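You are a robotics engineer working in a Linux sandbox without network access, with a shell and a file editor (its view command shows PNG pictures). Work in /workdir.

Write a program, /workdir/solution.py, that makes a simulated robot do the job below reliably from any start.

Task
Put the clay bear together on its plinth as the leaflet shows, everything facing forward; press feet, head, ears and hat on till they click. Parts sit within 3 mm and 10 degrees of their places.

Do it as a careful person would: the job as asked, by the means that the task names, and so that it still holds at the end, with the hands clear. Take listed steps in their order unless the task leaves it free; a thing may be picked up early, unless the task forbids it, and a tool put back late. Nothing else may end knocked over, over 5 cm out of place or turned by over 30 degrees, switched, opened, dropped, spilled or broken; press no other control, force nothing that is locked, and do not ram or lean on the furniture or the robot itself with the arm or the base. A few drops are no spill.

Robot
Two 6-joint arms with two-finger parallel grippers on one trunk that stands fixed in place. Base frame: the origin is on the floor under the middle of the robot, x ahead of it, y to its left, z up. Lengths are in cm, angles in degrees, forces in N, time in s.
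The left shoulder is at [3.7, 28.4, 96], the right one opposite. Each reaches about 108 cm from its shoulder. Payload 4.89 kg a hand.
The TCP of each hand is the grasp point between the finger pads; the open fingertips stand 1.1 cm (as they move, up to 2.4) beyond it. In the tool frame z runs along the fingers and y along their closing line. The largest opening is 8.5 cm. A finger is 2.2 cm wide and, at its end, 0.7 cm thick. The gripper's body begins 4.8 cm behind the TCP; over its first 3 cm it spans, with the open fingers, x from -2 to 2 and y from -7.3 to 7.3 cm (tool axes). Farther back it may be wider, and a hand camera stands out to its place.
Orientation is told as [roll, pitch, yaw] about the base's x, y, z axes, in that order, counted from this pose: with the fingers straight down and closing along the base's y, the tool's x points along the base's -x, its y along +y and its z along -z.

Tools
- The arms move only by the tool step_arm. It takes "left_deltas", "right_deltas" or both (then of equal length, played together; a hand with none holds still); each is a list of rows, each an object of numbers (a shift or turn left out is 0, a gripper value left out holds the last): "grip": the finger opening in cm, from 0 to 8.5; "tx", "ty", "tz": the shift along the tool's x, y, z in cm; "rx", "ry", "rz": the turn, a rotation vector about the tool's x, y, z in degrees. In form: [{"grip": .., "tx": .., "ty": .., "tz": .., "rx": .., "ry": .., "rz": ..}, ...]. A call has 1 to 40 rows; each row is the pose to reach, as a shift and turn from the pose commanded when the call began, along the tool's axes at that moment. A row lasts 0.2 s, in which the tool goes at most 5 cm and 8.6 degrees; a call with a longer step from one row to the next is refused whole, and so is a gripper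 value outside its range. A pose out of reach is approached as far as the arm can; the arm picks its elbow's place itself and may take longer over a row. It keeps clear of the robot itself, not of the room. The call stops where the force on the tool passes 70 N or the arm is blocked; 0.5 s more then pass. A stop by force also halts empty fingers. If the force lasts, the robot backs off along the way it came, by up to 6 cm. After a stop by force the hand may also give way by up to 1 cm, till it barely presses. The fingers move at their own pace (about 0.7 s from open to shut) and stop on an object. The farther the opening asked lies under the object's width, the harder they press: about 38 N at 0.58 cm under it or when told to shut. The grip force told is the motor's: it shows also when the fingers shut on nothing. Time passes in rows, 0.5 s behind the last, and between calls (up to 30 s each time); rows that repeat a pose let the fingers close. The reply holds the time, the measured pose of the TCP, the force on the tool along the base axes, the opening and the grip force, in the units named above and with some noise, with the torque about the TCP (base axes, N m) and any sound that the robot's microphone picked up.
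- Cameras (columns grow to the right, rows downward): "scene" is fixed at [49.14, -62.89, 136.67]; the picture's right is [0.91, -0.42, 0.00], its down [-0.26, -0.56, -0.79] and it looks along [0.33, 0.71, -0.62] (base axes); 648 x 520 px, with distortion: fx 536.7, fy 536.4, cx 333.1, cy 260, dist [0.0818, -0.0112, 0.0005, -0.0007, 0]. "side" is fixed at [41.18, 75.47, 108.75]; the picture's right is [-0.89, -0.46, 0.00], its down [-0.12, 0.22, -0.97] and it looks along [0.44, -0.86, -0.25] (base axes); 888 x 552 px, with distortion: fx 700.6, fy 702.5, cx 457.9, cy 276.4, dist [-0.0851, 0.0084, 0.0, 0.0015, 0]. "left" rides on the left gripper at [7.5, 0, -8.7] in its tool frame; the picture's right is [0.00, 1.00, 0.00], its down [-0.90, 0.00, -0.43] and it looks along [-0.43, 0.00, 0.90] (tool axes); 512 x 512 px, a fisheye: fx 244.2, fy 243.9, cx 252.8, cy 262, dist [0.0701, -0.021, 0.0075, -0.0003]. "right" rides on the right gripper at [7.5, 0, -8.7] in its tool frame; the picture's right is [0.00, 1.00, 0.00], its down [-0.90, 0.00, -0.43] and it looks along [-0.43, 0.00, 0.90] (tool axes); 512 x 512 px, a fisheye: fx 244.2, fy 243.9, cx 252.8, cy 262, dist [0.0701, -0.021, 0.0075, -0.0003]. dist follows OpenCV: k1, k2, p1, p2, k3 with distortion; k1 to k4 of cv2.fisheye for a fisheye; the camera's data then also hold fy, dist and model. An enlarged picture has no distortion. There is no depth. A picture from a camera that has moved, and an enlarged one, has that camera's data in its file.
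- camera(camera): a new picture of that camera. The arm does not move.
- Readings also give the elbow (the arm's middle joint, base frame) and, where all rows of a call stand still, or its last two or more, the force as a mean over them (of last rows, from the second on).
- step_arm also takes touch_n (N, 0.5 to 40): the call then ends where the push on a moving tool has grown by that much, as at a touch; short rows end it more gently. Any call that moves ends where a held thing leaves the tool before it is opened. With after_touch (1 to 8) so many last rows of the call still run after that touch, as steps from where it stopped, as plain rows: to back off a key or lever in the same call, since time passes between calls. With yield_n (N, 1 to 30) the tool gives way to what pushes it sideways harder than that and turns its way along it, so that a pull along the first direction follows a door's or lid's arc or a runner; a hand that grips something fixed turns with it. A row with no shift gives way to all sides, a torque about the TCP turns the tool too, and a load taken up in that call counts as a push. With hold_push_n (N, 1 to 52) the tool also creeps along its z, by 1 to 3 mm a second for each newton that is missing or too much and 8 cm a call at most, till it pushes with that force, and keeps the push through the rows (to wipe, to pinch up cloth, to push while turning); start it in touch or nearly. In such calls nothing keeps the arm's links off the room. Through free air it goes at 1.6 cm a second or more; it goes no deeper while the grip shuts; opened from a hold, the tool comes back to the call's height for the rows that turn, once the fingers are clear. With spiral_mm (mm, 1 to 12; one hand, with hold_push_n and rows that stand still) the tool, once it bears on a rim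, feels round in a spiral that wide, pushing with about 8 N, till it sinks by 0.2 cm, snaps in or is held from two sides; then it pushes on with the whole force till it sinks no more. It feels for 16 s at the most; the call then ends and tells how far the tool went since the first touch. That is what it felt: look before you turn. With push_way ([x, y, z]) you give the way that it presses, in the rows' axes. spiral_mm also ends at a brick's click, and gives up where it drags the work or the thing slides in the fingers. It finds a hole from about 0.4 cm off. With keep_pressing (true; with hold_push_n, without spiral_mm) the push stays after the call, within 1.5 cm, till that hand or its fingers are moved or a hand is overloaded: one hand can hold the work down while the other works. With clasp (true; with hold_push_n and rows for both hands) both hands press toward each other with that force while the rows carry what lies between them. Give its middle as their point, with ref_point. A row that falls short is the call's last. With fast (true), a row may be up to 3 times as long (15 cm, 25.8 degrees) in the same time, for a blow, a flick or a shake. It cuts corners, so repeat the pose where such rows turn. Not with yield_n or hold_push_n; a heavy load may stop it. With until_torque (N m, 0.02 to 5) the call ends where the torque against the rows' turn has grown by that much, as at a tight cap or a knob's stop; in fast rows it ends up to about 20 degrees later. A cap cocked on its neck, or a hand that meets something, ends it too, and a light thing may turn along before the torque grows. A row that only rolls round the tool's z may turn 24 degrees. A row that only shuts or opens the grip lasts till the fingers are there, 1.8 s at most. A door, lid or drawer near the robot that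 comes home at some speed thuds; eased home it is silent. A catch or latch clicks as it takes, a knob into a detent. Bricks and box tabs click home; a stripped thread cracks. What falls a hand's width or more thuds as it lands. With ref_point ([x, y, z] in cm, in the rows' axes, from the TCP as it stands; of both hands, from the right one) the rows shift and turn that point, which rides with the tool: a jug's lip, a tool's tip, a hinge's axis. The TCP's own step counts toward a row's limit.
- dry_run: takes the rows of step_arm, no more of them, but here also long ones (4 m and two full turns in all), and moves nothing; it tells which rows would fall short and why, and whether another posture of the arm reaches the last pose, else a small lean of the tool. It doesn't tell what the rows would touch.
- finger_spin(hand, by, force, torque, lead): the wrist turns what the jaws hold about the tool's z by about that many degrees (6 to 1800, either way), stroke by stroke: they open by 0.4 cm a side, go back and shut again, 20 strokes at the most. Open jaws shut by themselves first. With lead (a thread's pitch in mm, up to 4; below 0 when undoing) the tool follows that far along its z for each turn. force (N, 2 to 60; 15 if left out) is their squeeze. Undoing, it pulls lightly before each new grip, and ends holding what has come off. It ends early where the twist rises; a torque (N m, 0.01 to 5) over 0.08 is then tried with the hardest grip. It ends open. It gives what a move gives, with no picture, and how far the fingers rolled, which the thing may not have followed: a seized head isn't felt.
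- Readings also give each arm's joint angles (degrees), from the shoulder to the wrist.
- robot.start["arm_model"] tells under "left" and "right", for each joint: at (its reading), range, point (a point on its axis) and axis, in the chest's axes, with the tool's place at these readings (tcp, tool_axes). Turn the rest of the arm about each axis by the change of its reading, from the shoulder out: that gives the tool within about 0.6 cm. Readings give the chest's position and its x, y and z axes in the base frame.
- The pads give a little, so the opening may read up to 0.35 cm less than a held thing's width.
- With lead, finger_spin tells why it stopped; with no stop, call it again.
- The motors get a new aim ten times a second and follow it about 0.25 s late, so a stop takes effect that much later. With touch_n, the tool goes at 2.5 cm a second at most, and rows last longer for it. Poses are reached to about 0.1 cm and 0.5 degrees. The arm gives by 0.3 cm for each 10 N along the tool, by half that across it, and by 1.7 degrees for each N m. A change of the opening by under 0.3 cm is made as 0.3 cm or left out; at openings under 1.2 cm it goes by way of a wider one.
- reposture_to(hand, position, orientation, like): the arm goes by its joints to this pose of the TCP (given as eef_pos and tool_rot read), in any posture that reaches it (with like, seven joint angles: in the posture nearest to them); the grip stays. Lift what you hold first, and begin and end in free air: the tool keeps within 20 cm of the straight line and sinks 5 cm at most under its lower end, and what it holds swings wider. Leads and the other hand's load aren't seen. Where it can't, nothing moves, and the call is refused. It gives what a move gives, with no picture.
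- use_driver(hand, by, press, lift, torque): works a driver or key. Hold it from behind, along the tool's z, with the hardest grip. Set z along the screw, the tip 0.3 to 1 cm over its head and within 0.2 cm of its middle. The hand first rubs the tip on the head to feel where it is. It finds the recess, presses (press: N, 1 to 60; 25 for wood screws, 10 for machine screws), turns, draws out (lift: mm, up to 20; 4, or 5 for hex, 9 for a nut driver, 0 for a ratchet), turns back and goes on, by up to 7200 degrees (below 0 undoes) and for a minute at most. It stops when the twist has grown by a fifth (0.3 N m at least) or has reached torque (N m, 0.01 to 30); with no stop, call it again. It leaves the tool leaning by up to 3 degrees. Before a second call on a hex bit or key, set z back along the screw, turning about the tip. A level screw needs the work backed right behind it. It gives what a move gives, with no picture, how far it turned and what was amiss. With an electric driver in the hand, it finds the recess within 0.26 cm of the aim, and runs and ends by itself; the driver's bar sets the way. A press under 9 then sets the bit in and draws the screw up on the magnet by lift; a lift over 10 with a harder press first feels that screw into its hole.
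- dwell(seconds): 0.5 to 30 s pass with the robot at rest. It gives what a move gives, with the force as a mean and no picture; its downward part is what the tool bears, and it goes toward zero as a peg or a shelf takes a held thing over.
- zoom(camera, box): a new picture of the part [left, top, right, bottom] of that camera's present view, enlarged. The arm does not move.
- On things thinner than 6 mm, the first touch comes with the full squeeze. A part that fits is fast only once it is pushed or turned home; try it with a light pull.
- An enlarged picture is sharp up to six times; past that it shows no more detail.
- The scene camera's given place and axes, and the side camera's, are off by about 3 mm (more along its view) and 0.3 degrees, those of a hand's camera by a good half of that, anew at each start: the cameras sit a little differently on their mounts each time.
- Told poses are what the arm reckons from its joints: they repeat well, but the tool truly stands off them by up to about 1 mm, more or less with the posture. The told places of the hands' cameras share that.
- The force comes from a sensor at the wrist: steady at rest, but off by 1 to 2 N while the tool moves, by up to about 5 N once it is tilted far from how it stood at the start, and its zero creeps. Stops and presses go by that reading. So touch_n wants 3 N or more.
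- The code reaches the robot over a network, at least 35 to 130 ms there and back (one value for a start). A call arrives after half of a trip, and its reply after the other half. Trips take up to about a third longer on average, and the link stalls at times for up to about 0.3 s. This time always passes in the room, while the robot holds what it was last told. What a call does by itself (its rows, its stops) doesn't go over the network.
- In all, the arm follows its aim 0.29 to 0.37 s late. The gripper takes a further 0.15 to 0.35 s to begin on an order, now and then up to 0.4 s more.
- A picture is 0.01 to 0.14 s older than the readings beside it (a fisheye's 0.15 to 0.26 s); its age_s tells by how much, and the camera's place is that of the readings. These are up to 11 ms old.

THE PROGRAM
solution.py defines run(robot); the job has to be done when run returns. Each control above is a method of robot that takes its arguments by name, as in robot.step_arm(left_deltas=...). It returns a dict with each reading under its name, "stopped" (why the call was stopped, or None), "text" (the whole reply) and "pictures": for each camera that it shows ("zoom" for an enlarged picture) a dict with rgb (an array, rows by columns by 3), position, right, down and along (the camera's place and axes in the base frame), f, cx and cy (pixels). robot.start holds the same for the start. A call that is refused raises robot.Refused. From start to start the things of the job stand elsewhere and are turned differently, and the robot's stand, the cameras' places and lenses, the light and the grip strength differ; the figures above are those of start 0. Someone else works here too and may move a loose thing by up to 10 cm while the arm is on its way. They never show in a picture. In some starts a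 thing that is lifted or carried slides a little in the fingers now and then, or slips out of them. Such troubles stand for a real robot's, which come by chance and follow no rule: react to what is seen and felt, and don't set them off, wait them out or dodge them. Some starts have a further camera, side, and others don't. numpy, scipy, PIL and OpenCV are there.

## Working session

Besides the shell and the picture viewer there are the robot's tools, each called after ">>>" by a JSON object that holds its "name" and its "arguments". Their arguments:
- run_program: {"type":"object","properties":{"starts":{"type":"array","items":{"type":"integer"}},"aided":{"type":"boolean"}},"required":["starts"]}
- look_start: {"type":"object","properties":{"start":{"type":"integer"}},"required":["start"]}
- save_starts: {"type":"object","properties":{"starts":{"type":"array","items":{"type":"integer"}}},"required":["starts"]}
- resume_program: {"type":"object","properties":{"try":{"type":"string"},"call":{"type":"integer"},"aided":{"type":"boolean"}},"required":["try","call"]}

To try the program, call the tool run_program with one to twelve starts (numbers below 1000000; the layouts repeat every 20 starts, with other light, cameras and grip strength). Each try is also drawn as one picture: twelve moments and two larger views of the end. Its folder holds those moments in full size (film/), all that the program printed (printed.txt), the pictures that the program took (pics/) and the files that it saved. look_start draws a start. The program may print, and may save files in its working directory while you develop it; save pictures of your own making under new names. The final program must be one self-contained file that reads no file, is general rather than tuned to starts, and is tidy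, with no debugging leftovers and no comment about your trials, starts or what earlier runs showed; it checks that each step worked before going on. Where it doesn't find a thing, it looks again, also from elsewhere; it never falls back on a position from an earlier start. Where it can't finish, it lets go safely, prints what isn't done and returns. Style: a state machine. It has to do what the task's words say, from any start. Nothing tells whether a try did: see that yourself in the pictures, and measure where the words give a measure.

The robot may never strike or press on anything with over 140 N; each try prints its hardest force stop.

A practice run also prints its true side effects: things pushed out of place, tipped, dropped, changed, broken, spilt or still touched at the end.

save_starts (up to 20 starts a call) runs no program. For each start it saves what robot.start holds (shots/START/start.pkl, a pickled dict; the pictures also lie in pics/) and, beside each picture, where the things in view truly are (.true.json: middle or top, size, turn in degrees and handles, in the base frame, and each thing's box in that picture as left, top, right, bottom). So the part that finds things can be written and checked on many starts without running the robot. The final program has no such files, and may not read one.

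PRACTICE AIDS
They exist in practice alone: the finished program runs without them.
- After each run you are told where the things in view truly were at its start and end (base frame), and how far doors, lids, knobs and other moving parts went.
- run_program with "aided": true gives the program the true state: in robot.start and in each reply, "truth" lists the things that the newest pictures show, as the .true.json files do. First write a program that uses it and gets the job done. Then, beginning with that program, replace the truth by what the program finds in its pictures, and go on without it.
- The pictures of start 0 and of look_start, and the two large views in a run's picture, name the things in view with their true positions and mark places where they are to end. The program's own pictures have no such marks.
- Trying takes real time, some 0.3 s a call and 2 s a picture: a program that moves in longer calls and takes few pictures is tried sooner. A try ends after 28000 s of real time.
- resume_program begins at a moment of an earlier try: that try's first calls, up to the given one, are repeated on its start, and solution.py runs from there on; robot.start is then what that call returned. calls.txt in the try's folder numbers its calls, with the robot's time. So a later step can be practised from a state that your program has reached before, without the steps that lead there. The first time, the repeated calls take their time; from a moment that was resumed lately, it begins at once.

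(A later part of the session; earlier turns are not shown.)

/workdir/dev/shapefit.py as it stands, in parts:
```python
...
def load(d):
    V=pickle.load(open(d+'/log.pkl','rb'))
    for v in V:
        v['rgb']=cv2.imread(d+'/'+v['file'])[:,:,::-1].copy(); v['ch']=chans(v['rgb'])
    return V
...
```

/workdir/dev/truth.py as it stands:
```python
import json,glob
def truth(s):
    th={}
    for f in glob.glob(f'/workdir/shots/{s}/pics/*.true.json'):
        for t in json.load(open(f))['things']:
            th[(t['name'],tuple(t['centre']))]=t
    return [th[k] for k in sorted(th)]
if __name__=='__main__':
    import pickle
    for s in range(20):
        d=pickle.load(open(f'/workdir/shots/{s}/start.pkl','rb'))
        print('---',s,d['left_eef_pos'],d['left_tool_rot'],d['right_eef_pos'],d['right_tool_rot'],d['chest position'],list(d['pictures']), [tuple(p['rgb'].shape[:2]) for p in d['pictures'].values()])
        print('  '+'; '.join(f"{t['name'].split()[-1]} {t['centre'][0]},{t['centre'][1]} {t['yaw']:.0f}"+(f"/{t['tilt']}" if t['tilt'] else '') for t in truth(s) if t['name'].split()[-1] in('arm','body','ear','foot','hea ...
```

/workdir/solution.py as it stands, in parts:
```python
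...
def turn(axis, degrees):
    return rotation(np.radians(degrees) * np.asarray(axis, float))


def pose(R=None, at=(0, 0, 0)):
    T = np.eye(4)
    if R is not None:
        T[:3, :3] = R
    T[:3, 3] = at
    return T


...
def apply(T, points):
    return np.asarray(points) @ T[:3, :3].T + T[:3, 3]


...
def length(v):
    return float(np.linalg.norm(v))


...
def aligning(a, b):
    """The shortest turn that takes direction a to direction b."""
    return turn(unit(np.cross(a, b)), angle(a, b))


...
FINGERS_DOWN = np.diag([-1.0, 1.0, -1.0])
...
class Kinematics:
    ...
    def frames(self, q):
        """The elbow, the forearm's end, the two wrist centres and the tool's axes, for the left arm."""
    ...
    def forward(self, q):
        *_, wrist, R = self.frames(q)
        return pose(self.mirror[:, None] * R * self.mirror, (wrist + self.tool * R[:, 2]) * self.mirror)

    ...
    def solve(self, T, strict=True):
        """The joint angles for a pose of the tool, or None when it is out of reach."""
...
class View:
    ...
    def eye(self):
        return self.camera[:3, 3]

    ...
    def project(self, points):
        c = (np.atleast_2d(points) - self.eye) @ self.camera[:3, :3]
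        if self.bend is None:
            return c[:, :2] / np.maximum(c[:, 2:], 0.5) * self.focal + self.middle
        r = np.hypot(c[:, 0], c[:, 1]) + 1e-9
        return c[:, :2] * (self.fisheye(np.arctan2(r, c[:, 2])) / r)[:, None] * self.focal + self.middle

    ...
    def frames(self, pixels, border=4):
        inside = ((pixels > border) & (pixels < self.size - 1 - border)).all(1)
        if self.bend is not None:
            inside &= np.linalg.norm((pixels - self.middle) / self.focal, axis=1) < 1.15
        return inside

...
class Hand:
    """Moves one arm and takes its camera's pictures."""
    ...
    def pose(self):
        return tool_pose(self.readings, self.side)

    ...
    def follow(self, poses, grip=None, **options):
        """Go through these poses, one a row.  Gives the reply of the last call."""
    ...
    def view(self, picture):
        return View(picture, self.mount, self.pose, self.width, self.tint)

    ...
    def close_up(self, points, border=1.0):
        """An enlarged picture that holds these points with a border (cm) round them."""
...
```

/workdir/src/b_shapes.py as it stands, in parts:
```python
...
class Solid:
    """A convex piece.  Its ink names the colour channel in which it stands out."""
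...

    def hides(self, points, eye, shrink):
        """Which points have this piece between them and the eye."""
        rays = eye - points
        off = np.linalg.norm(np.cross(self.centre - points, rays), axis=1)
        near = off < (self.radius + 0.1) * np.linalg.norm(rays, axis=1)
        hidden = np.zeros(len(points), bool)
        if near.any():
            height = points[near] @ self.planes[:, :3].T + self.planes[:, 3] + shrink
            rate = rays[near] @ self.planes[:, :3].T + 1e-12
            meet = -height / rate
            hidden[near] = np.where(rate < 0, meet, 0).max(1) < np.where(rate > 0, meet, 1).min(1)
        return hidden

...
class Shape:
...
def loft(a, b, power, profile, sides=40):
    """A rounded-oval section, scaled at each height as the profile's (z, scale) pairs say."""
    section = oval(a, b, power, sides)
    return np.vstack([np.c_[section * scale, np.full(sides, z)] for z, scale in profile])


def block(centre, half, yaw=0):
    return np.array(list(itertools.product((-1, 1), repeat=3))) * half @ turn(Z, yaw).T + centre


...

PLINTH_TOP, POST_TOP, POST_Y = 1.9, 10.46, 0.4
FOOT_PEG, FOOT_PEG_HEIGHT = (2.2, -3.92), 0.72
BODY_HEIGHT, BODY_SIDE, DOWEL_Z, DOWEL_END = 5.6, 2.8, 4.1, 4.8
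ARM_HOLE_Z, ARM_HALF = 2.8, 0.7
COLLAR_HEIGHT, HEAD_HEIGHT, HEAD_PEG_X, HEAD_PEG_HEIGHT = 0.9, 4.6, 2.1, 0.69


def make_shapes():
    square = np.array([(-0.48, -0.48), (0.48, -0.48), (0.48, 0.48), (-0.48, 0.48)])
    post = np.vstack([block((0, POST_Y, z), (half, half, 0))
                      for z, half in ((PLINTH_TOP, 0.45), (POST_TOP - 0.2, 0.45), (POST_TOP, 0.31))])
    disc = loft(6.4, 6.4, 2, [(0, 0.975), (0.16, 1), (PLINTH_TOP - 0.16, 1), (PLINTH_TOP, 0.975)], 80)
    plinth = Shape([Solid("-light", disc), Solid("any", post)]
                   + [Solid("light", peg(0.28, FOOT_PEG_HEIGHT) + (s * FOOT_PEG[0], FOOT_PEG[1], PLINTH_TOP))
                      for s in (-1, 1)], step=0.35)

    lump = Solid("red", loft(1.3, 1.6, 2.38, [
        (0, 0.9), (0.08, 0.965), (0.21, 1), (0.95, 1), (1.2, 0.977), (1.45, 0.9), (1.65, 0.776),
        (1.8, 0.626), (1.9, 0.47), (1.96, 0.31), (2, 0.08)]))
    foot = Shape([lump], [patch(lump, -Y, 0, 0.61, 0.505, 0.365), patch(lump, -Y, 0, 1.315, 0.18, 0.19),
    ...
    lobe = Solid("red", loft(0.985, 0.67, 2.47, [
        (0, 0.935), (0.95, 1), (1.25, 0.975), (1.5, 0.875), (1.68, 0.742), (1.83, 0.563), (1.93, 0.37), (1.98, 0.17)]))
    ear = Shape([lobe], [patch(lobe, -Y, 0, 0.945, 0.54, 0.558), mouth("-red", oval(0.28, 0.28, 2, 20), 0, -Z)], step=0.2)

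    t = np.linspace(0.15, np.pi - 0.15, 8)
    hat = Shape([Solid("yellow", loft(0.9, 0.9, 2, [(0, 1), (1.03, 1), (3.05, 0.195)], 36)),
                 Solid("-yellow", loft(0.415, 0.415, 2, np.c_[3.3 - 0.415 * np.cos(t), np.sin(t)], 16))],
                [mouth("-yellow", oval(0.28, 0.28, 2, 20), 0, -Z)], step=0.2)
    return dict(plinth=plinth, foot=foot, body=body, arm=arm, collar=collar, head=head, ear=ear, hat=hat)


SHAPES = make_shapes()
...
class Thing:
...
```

View /workdir/view/s.png

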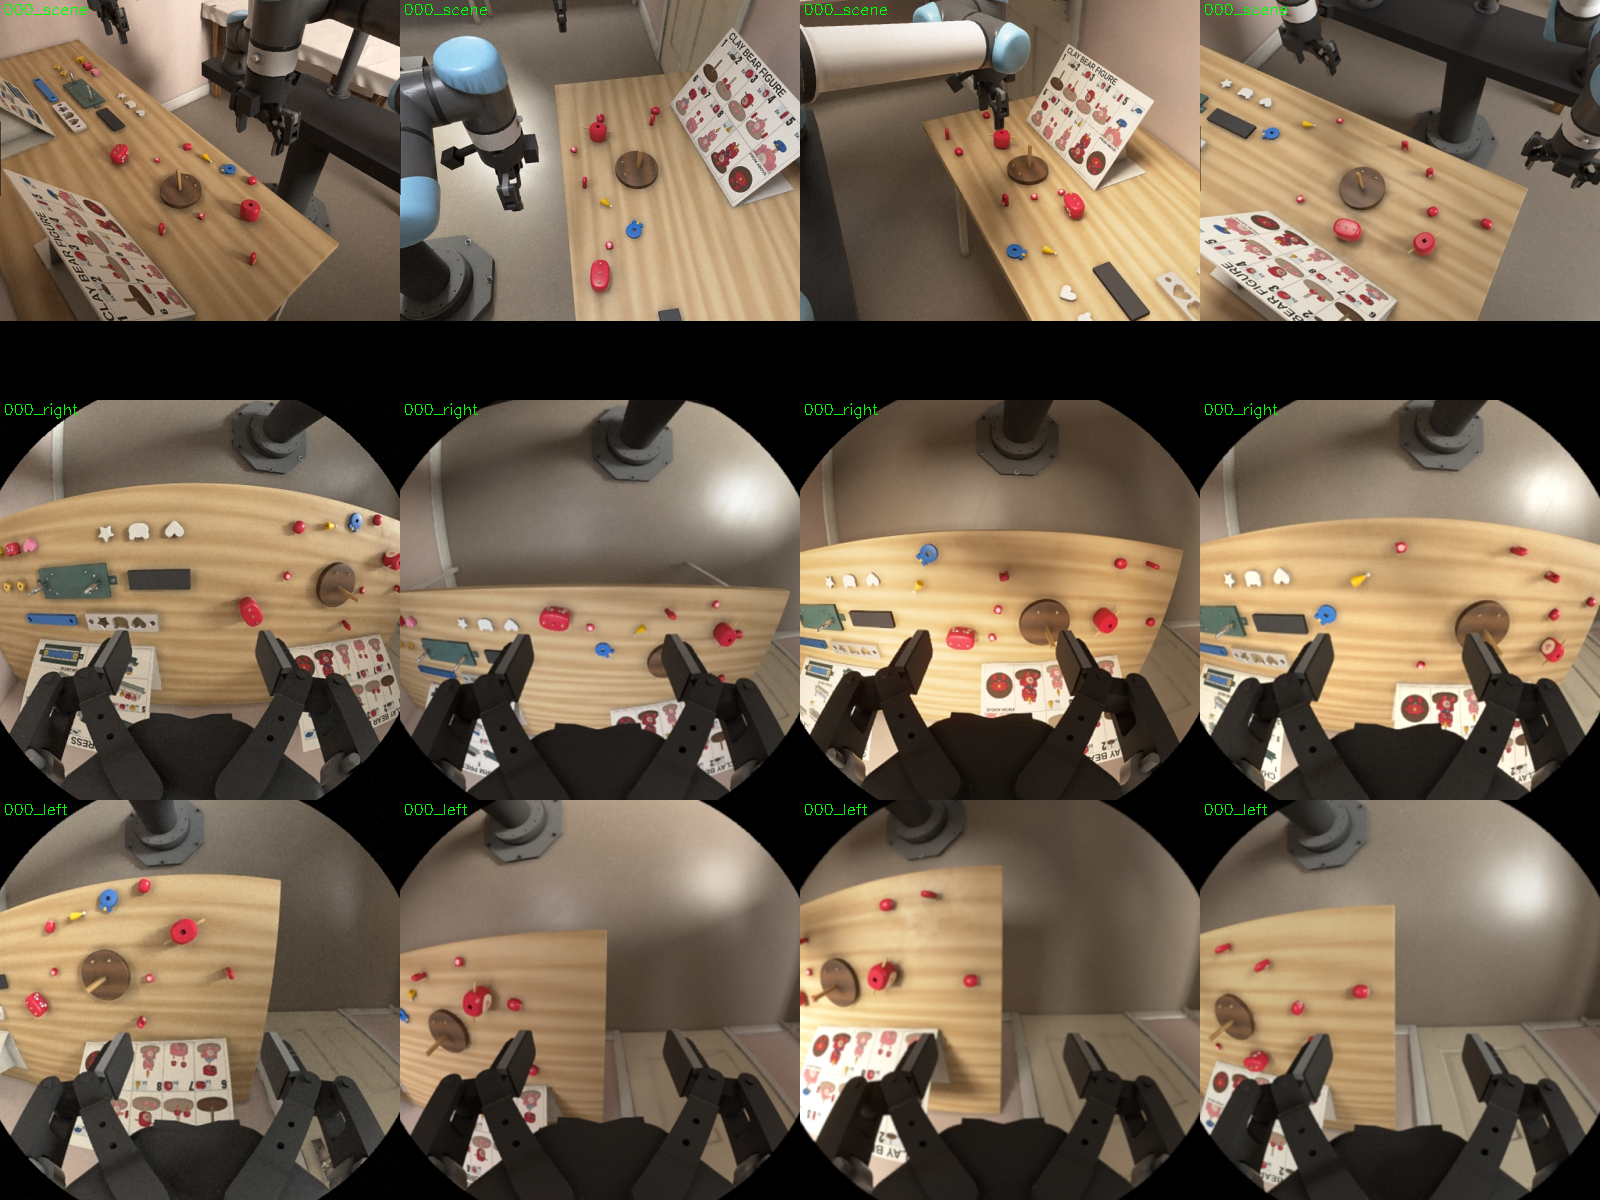

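```bash
cd /workdir && df -h . | tail -1 && python3 - <<'EOF'
import sys; sys.path.insert(0,'dev')
from truth import truth
import pickle
for s in (1,4,7):
    for t in truth(s):
        if t['name'].split()[-1] not in('arm','body','ear','foot','head','collar','hat'): print(s,t['name'],t['centre'],t.get('size'),t['yaw'],t['tilt'])
d=pickle.load(open('shots/0/start.pkl','rb'))
print(d['arm_model']['left']['range'], d['arm_model']['right']['range'])
print([k for k in d])
for s in range(20):
    d=pickle.load(open(f'shots/{s}/start.pkl','rb'))
    print(s,d['left_eef_pos'],d['left_tool_rot'],d['right_eef_pos'],d['right_tool_rot'],d['chest position'],d['chest axes'][0])
EOF
python3 dev/truth.py | grep -v '^---' | cut -c1-330
```

```text
/dev/vda        252G  1.7G   80G   3% /
1 anvil pad [66.3, -51.0, 74.1] [14.8, 4.8, 1.2] -90.0 0
1 bear blank [54.9, -55.0, 73.9] [4.5, 3.7, 0.9] -90.0 0
1 die plate [77.8, -62.5, 74.2] [20.8, 5.2, 1.4] -90.0 0
1 heart blank [54.7, -47.0, 73.9] [4.0, 3.4, 0.9] -90.0 0
1 round plinth [66.8, -4.0, 78.7] [12.8, 12.8, 10.3] -90.0 0
1 star blank [55.0, -63.0, 73.9] [3.8, 3.6, 0.9] -90.0 0
4 anvil pad [71.3, -51.0, 74.1] [14.8, 4.8, 1.2] -90.0 0
4 bear blank [59.9, -55.0, 73.9] [4.5, 3.7, 0.9] -90.0 0
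4 heart blank [59.7, -47.0, 73.9] [4.0, 3.4, 0.9] -90.0 0
4 round plinth [71.8, -4.0, 78.7] [12.8, 12.8, 10.3] -90.0 0
7 bear blank [69.9, -45.0, 73.9] [4.5, 3.7, 0.9] -90.0 0
7 heart blank [69.7, -37.0, 73.9] [4.0, 3.4, 0.9] -90.0 0
[[-170.0, 170.0], [-95.0, 112.0], [0.0, 0.0], [2.0, 164.0], [-66.0, 273.0], [-170.0, 170.0], [-175.0, 175.0]] [[-170.0, 170.0], [-95.0, 112.0], [0.0, 0.0], [2.0, 164.0], [-66.0, 273.0], [-170.0, 170.0], [-175.0, 175.0]]
['stopped', 'text', 't', 'left_eef_pos', 'left_tool_rot', 'left_wrist_force', 'left_torque', 'left_width', 'left_finger_force', 'left_joint angles', 'left_elbow', 'right_eef_pos', 'right_tool_rot', 'right_wrist_force', 'right_torque', 'right_width', 'right_finger_force', 'right_joint angles', 'right_elbow', 'chest position', 'chest axes', 'pictures', 'arm_model']
0 [55.95, 19.92, 98.23] [0.0, 0.0, 0.1] [54.64, -26.91, 105.19] [-0.1, 0.0, -0.1] [-0.01, 0.0, 96.01] [1.0, -0.0002, 0.0]
1 [62.23, 18.51, 108.1] [0.0, -0.1, 0.1] [60.16, -42.35, 107.58] [0.0, 0.0, 0.0] [-0.01, -0.0, 95.99] [1.0, 0.0, 0.0]
2 [64.92, 40.48, 99.8] [0.0, 0.0, 0.0] [52.54, -19.57, 105.58] [0.0, 0.0, -0.1] [0.01, 0.0, 96.0] [1.0, -0.0002, 0.0]
3 [67.88, 41.28, 102.63] [0.0, 0.0, 0.0] [54.93, -11.09, 105.5] [0.0, 0.0, 0.0] [-0.01, -0.0, 96.01] [1.0, -0.0002, 0.0]
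4 [59.5, 37.43, 99.17] [0.0, 0.1, 0.0] [57.5, -22.92, 99.88] [0.0, 0.0, 0.0] [0.01, 0.01, 96.02] [1.0, -0.0002, 0.0]
5 [70.92, 30.76, 98.84] [0.0, 0.0, 0.0] [51.66, -21.74, 108.23] [0.0, 0.0, 0.0] [-0.0, 0.0, 95.98] [1.0, -0.0002, 0.0]
6 [58.69, 34.3, 108.21] [0.0, 0.0, 0.0] [58.06, -24.61, 105.09] [0.0, 0.0, 0.0] [-0.01, 0.01, 96.0] [1.0, -0.0002, 0.0]
7 [66.08, 38.66, 106.96] [0.0, 0.0, 0.0] [52.05, -20.81, 102.93] [0.0, 0.0, -0.1] [0.01, -0.01, 96.0] [1.0, -0.0002, 0.0]
8 [63.57, 18.91, 100.31] [0.0, 0.0, 0.0] [52.04, -20.82, 108.02] [0.0, 0.0, 0.0] [0.0, -0.0, 96.01] [1.0, -0.0002, 0.0]
9 [52.15, 20.65, 107.09] [0.0, -0.1, 0.0] [51.63, -21.72, 108.47] [0.0, 0.0, 0.0] [0.01, -0.0, 95.99] [1.0, -0.0002, 0.0]
10 [56.24, 33.45, 103.81] [0.0, 0.0, 0.0] [62.75, -22.7, 107.13] [0.0, 0.0, 0.0] [-0.0, -0.01, 96.0] [1.0, -0.0002, 0.0]
11 [64.18, 43.14, 97.66] [0.0, 0.0, 0.0] [69.61, -18.89, 99.57] [0.1, 0.0, 0.0] [0.01, 0.01, 95.99] [1.0, -0.0002, 0.0]
12 [54.62, 12.7, 98.32] [0.0, 0.0, 0.0] [67.23, -42.39, 101.7] [0.0, 0.0, 0.0] [0.0, 0.02, 95.99] [1.0, 0.0, 0.0]
13 [63.46, 32.47, 103.31] [0.0, 0.0, 0.0] [57.77, -15.23, 106.23] [0.0, 0.1, 0.0] [-0.02, 0.0, 96.0] [1.0, -0.0002, 0.0]
14 [52.67, 19.17, 104.48] [0.0, 0.0, 0.0] [60.94, -26.39, 106.59] [0.0, 0.1, -0.1] [0.01, -0.0, 96.01] [1.0, -0.0002, 0.0]
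15 [64.45, 26.42, 98.13] [0.0, 0.0, 0.0] [63.88, -20.71, 105.72] [0.0, 0.0, -0.1] [0.01, -0.03, 95.99] [1.0, -0.0002, 0.0]
16 [51.99, 21.09, 105.39] [0.0, -0.1, 0.0] [67.65, -25.05, 104.28] [0.0, 0.0, 0.0] [0.0, -0.01, 95.99] [1.0, -0.0002, 0.0]
17 [64.83, 44.26, 108.32] [0.0, 0.0, 0.0] [53.99, -15.27, 105.14] [0.0, -0.1, -0.1] [-0.01, -0.01, 95.98] [1.0, -0.0002, 0.0]
18 [53.13, 17.93, 104.9] [0.0, 0.0, 0.0] [54.7, -29.41, 107.99] [0.0, 0.0, 0.0] [-0.0, -0.0, 96.0] [1.0, 0.0, 0.0]
19 [54.92, 11.23, 98.4] [-0.1, -0.1, -0.2] [63.54, -34.43, 98.82] [0.0, 0.0, 0.0] [-0.01, -0.01, 96.01] [1.0, -0.0002, 0.0]
  arm 72.7,25.0 -171; arm 91.6,31.2 45; body 80.3,14.4 -111; ear 66.5,-28.4 178/90; ear 70.9,-3.7 140/90; foot 87.6,9.9 87; foot 93.4,12.0 -166; head 75.5,-20.0 -110; collar 88.0,-15.6 78; hat 82.7,-25.0 -67/102; plinth 81.8,-4.0 -90
  arm 66.5,25.9 -74; arm 79.3,4.1 -55; body 57.1,15.8 -59; ear 65.1,-20.1 52/90; ear 67.8,7.2 -69/90; foot 47.0,7.3 -110; foot 53.0,-18.7 -121; head 73.8,-29.0 -147; collar 49.2,-1.3 64; hat 51.4,-9.3 150/102; plinth 66.8,-4.0 -90
  arm 65.9,-2.0 -17; arm 90.5,18.8 141; body 72.1,15.3 160; ear 63.8,11.1 -102/90; ear 70.1,-21.2 -176/90; foot 74.0,22.9 163; foot 92.7,23.7 76; head 66.6,-29.3 -101; collar 77.5,-17.8 143; hat 71.3,-9.1 12/102
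  arm 55.0,28.4 172; arm 59.4,-9.4 -162; body 70.1,16.6 144; ear 67.9,-10.6 -107/90; ear 75.9,-12.2 -66/90; foot 55.7,18.8 -174; foot 72.4,35.6 -178; head 75.2,-19.9 -96; collar 54.6,-26.3 36; hat 62.4,-29.8 10/102; plinth 71.8,1.0 -90
  arm 54.3,0.2 -158; arm 59.1,10.7 45; body 78.7,18.5 -30; ear 55.0,-22.3 -169/90; ear 82.6,-17.5 62/90; foot 65.4,30.5 178; foot 69.0,16.4 -128; head 84.4,-0.6 -79; collar 68.9,-38.3 36; hat 60.8,-29.8 167/102; plinth 71.8,-4.0 -90
  arm 71.4,14.5 28; arm 82.6,32.0 74; body 66.6,-1.9 119; ear 68.0,-17.1 69/90; ear 93.2,-1.9 -78/90; foot 66.2,27.2 11; foot 77.8,20.3 31; head 82.3,-15.9 169; collar 93.5,15.8 8; hat 83.8,-6.1 -94/102; plinth 81.8,6.0 -90
  arm 63.3,13.6 -169; arm 83.9,22.3 1; body 72.5,13.9 12; ear 58.7,-7.7 93/90; ear 68.8,-22.0 -61/90; foot 59.2,-2.6 -44; foot 67.7,23.7 -150; head 82.7,9.8 72; collar 77.7,-17.0 -20; hat 80.1,-33.9 101/102; plinth 76.8,-4.0 -90
  arm 74.4,16.8 161; arm 93.5,6.6 179; body 69.1,0.5 81; ear 72.8,-27.3 -81/90; ear 85.4,-3.6 -22/90; foot 84.6,32.9 70; foot 85.5,18.8 117; head 70.2,-10.2 138; collar 74.3,29.7 -100; hat 91.7,-8.3 -136/102
  arm 75.1,6.5 -14; arm 90.1,-0.1 -69; body 60.5,6.9 -96; ear 60.5,-13.2 -115/90; ear 84.0,-43.7 84/90; foot 82.2,9.2 11; foot 99.4,15.0 159; head 79.5,-29.0 124; collar 71.6,-42.8 18; hat 89.1,-7.3 -13/102; plinth 76.8,-9.0 -90
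  arm 59.8,33.0 -49; arm 69.9,23.1 143; body 55.1,21.4 -153; ear 54.1,-28.1 3/90; ear 55.1,-3.3 -36/90; foot 55.8,5.9 24; foot 79.4,17.8 75; head 61.5,-14.7 103; collar 50.4,-20.1 131; hat 63.5,-28.6 180/102; plinth 66.8,1.0 -90
  arm 74.4,19.3 6; arm 90.1,18.6 40; body 63.6,10.3 -19; ear 58.6,0.6 157/90; ear 61.7,-24.9 145/90; foot 54.7,11.1 -49; foot 72.3,8.2 17; head 65.6,-16.5 -111; collar 69.0,-29.1 144; leaflet 91.7,-12.2 -84; hat 78.8,-43.9 134/102; plinth 71.8,-4.0 -90
  arm 55.9,16.2 98; arm 71.8,33.7 -90; body 72.5,24.7 111; ear 63.0,19.1 -174/90; ear 80.9,-5.7 174/90; foot 76.7,-5.5 0; foot 83.4,36.0 -149; head 60.6,-16.8 -178; collar 69.3,-11.9 -105; hat 57.0,9.0 -124/102; plinth 71.8,11.0 -90
  arm 56.4,0.6 128; arm 72.1,4.0 -160; body 74.0,13.4 -46; ear 54.3,-13.7 -143/90; ear 66.6,-43.5 -117/90; foot 59.5,-10.4 -19; foot 61.2,1.6 -93; head 55.2,-26.0 -160; collar 72.6,-26.0 -136; leaflet 93.8,-19.3 -85; hat 63.8,-19.4 148/102; plinth 71.8,-9.0 -90
  arm 64.8,31.7 29; arm 89.7,29.4 23; body 78.1,22.0 58; ear 66.8,-16.5 -22/90; ear 83.3,3.5 155/90; foot 56.8,10.8 94; foot 75.0,38.2 146; head 59.9,-0.6 179; collar 61.1,-24.2 154; hat 80.4,-6.6 101/102; plinth 71.8,6.0 -90
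  arm 70.2,6.2 -8; arm 77.9,23.8 -57; body 80.7,14.8 101; ear 74.3,6.2 -4/90; ear 93.7,-26.4 14/90; foot 65.8,27.9 82; foot 84.8,23.1 102; head 67.2,-31.8 36; collar 70.4,-7.8 59; hat 68.0,-17.7 143/102; plinth 81.8,-4.0 -90
  arm 65.7,8.8 -131; arm 85.7,-4.3 -136; body 84.9,28.1 67; ear 60.2,-16.9 -75/90; ear 69.8,-30.4 142/90; foot 60.2,7.9 56; foot 72.0,19.5 109; head 57.7,-7.5 132; collar 77.9,-19.0 48; hat 66.2,-21.4 104/102; plinth 71.8,-4.0 -90
  arm 56.3,5.0 0; arm 70.4,40.0 -73; body 63.7,17.7 -174; ear 60.6,-18.6 69/90; ear 80.1,-3.0 110/90; foot 62.6,25.5 -61; foot 66.3,-8.4 -48; head 67.7,-18.7 46; collar 50.1,4.8 174; hat 75.1,-6.3 18/102; plinth 66.8,6.0 -90
  arm 75.6,19.3 -113; arm 81.8,10.8 -137; body 84.9,30.9 77; ear 60.5,-4.2 76/90; ear 76.0,13.8 -39/90; foot 63.7,16.4 -62; foot 87.4,0.9 -145; head 83.1,19.1 155; collar 88.8,-19.1 -53; hat 80.2,-11.6 -148/102; plinth 76.8,1.0 -90
  arm 83.4,5.3 -134; arm 92.7,3.7 -112; body 66.8,2.7 -23; ear 81.6,-30.5 -69/90; ear 84.0,-36.3 -126/90; foot 71.7,22.7 157; foot 74.3,15.5 -142; head 87.7,13.1 145; collar 82.8,-24.0 125; hat 74.6,-19.2 110/102
  arm 59.8,-3.9 129; arm 69.0,15.3 6; body 82.2,10.1 95; ear 58.1,3.7 -25/90; ear 85.4,-36.1 98/90; foot 75.9,-15.1 -59; foot 77.6,21.7 -51; head 60.8,-33.8 97; collar 65.0,-15.8 23; hat 80.4,-30.9 90/102; plinth 76.8,-4.0 -90
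```

```bash
cd /workdir && python3 - <<'EOF'
import re
p='src/b_shapes.py'; s=open(p).read()
s=s.replace("PLINTH_TOP, POST_TOP, POST_Y = 1.9, 10.46, 0.4","PLINTH_RADIUS, PLINTH_TOP, POST_TOP, POST_Y = 6.4, 1.8, 10.3, 0.4")
s=s.replace("disc = loft(6.4, 6.4, 2, [(0, 0.975), (0.16, 1), (PLINTH_TOP - 0.16, 1), (PLINTH_TOP, 0.975)], 80)",
"""disc = loft(PLINTH_RADIUS, PLINTH_RADIUS, 2,
                [(0, 0.975), (0.16, 1), (PLINTH_TOP - 0.16, 1), (PLINTH_TOP, 0.975)], 80)""")
s=s.replace("""COLLAR_HEIGHT, HEAD_HEIGHT, HEAD_PEG_X, HEAD_PEG_HEIGHT = 0.9, 4.6, 2.1, 0.69
""","""COLLAR_HEIGHT, HEAD_HEIGHT, HEAD_PEG_X, HEAD_PEG_HEIGHT = 0.9, 4.6, 2.1, 0.69
LEAFLET_HALF, LEAFLET_SLOPE = 21, np.array([0, 13.5, 26.45])
""")
s=s.replace("""    return dict(plinth=plinth, foot=foot, body=body, arm=arm, collar=collar, head=head, ear=ear, hat=hat)
""","""
    board = block((0, 0.1, 0), (LEAFLET_HALF, 0.1, 0))
    leaflet = Shape([Solid("any", np.vstack([board, board + LEAFLET_SLOPE]))], step=1.2)
    return dict(plinth=plinth, foot=foot, body=body, arm=arm, collar=collar, head=head, ear=ear, hat=hat,
                leaflet=leaflet)
""")
s+='''
@dataclass(frozen=True, eq=False)
class Slot:
    """Where a part goes on its parent, along which way, and over what length the two engage."""
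    name: str
    kind: str
    parent: str
    at: tuple
    way: np.ndarray
    travel: float
    clicks: bool

    @property
    def seat(self):
        return pose(None, self.at)


def leaflet_steps():
    """The slots in the leaflet's order.  Left and right are the bear's own."""
    sides = (("left", 1), ("right", -1))

    def on_post(kind, z, clicks=False):
        return [Slot(kind, kind, "plinth", (0, POST_Y, z), -Z, POST_TOP - z, clicks)]

    def on_head(name, kind, x):
        return Slot(name, kind, "head", (x, 0, HEAD_HEIGHT), -Z, HEAD_PEG_HEIGHT, True)

    return ([Slot(side + " foot", "foot", "plinth", (s * FOOT_PEG[0], FOOT_PEG[1], PLINTH_TOP), -Z,
                  FOOT_PEG_HEIGHT, True) for side, s in sides]
            + on_post("body", PLINTH_TOP)
            + [Slot(side + " arm", "arm", "body", (s * (BODY_SIDE + ARM_HALF), 0, DOWEL_Z - ARM_HOLE_Z), -s * X,
                    DOWEL_END - BODY_SIDE, False) for side, s in sides]
            + on_post("collar", PLINTH_TOP + BODY_HEIGHT)
            + on_post("head", PLINTH_TOP + BODY_HEIGHT + COLLAR_HEIGHT, clicks=True)
            + [on_head(side + " ear", "ear", s * HEAD_PEG_X) for side, s in sides]
            + [on_head("hat", "hat", 0)])


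SLOTS = {slot.name: slot for slot in leaflet_steps()}
COLOURS = dict(foot="red", body="red", arm="red", head="red", ear="red", collar="blue", hat="yellow")

# The directions in a part that can point down when it lies about, the likeliest first.
HAT_FLANK = turn(X, 12) @ Y
RESTS = dict(foot=(-Z, Z, X, -X, Y, -Y), body=(-Z, Z, Y, -Y), arm=(-Z, X, Y), head=(-Z, Y, -Y, X, -X, Z),
             ear=(Y, -Y, -Z, X, -X), collar=(-Z,), hat=(HAT_FLANK, Y, -Z))

# The turns that leave a part looking the same.
SYMMETRIES = {kind: [np.eye(4)] for kind in COLOURS}
SYMMETRIES["arm"] = [pose(turn(Z, a)) for a in (0, 180)]
SYMMETRIES["hat"] = [pose(turn(Z, a)) for a in range(0, 360, 90)]

# How a part can be held: the closing axis, the width, and the heights on its axis that the pads should cover.
GRIPS = dict(foot=[(X, 2.6, (0.5, 0.75, 0.95)), (Y, 3.2, (0.5, 0.75, 0.95))],
             body=[(Y, 4.8, (3.1, 3.8, 4.5)), (X, 5.6, (1.4, 2.0, 2.6))],
             arm=[(Y, 2.25, (1.8, 2.3, 2.8)), (X, 1.4, (1.8, 2.3, 2.8))],
             collar=[(X, 4.2, (0.45, 0.6, 0.75))],
             head=[(Y, 4.6, (2.2, 2.9, 3.6)), (X, 7.0, (1.8, 2.5, 3.2))],
             ear=[(X, 1.97, (0.85, 1.0, 1.15)), (Y, 1.34, (0.85, 1.0, 1.15))],
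             hat=[(X, 1.8, (0.5, 0.75, 1.0))])


def resting(kind, down, yaw, x, y, level):
    """A part that lies on a level with this direction of it down and its middle over x, y."""
    shape = SHAPES[kind]
    R = turn(Z, yaw) @ (turn(X, 180) if down @ Z > 0.99 else aligning(down, -Z))
    middle = R @ shape.centre
    return Thing(kind, pose(R, (x - middle[0], y - middle[1], level - (shape.corners @ R[2]).min())))
'''
s=s.replace('''    def hides(self, points, eye, shrink):
        """Which points have this piece between them and the eye."""''','''    def moved(self, T):
        return Solid(self.ink, apply(T, self.points))

    def hides(self, points, eye, shrink):
        """Which points have this piece between them and the eye."""''')
open(p,'w').write(s)
EOF
cat > dev/x2.py <<'EOF'
import pickle
def jmove(h,T,grip=None):
    A=h.pose; a,b=h.arm.solve(A,False),h.arm.solve(T,False)
    if h.arm.solve(T) is None: print('  !! out of reach',np.round(b))
    n=int(max(length(A[:3,3]-T[:3,3])/3,abs(a-b).max()/4))+1
    r=h.follow([h.arm.forward(a+(b-a)*(i+1)/n) for i in range(n)]+[T,T],grip=grip)
    if r['stopped']: print('  STOP',r['stopped'])
    return r
def run(robot):
    rd=dict(robot.start); H=[Hand(robot,'left',rd),Hand(robot,'right',rd)]; LOG=[]; TR={}
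    def keep(tag,h,v):
        d=dict(v.__dict__); d['rgb']=cv2.imencode('.png',v.rgb)[1]; d['cache']={}; LOG.append((tag,h.side,d))
    def wide(tag,h):
        r=robot.camera(camera=h.side); keep(tag,h,h.view(r['pictures'][h.side]))
        tr=r['truth']; tr=tr['things'] if isinstance(tr,dict) else tr
        for t in tr: TR[(t['name'],tuple(t['centre']))]=t
    park=lambda h,s:pose(turn(Z,-28*s)@turn(Y,-25)@FINGERS_DOWN,(44,42*s,108))
    for h,s in zip(H,(1,-1)):
        jmove(h,park(h,s)); wide('park',h)
    p=[t for t in TR.values() if 'plinth' in t['name']][0]['centre']
    for h,s in zip(H,(1,-1)):
        jmove(h,pose(turn(Y,-22)@FINGERS_DOWN,(p[0]-10,p[1]+15*s,106))); wide('survey',h)
        done=[]
        for t in list(TR.values()):
            if t['name'].split()[-1] in('arm','body','ear','foot','head','collar','hat'):
                c=np.array(t['centre'])
                if not any(v.frames(v.project(c),100)[0] for v in done):
                    v=h.close_up(c[None],4.5); done.append(v); keep('zoom',h,v)
        jmove(h,park(h,s))
    pickle.dump((LOG,list(TR.values())),open('data.pkl','wb'))
EOF
cat src/[a-e]_*.py dev/x2.py > solution.py
```

```text
(no output)
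```

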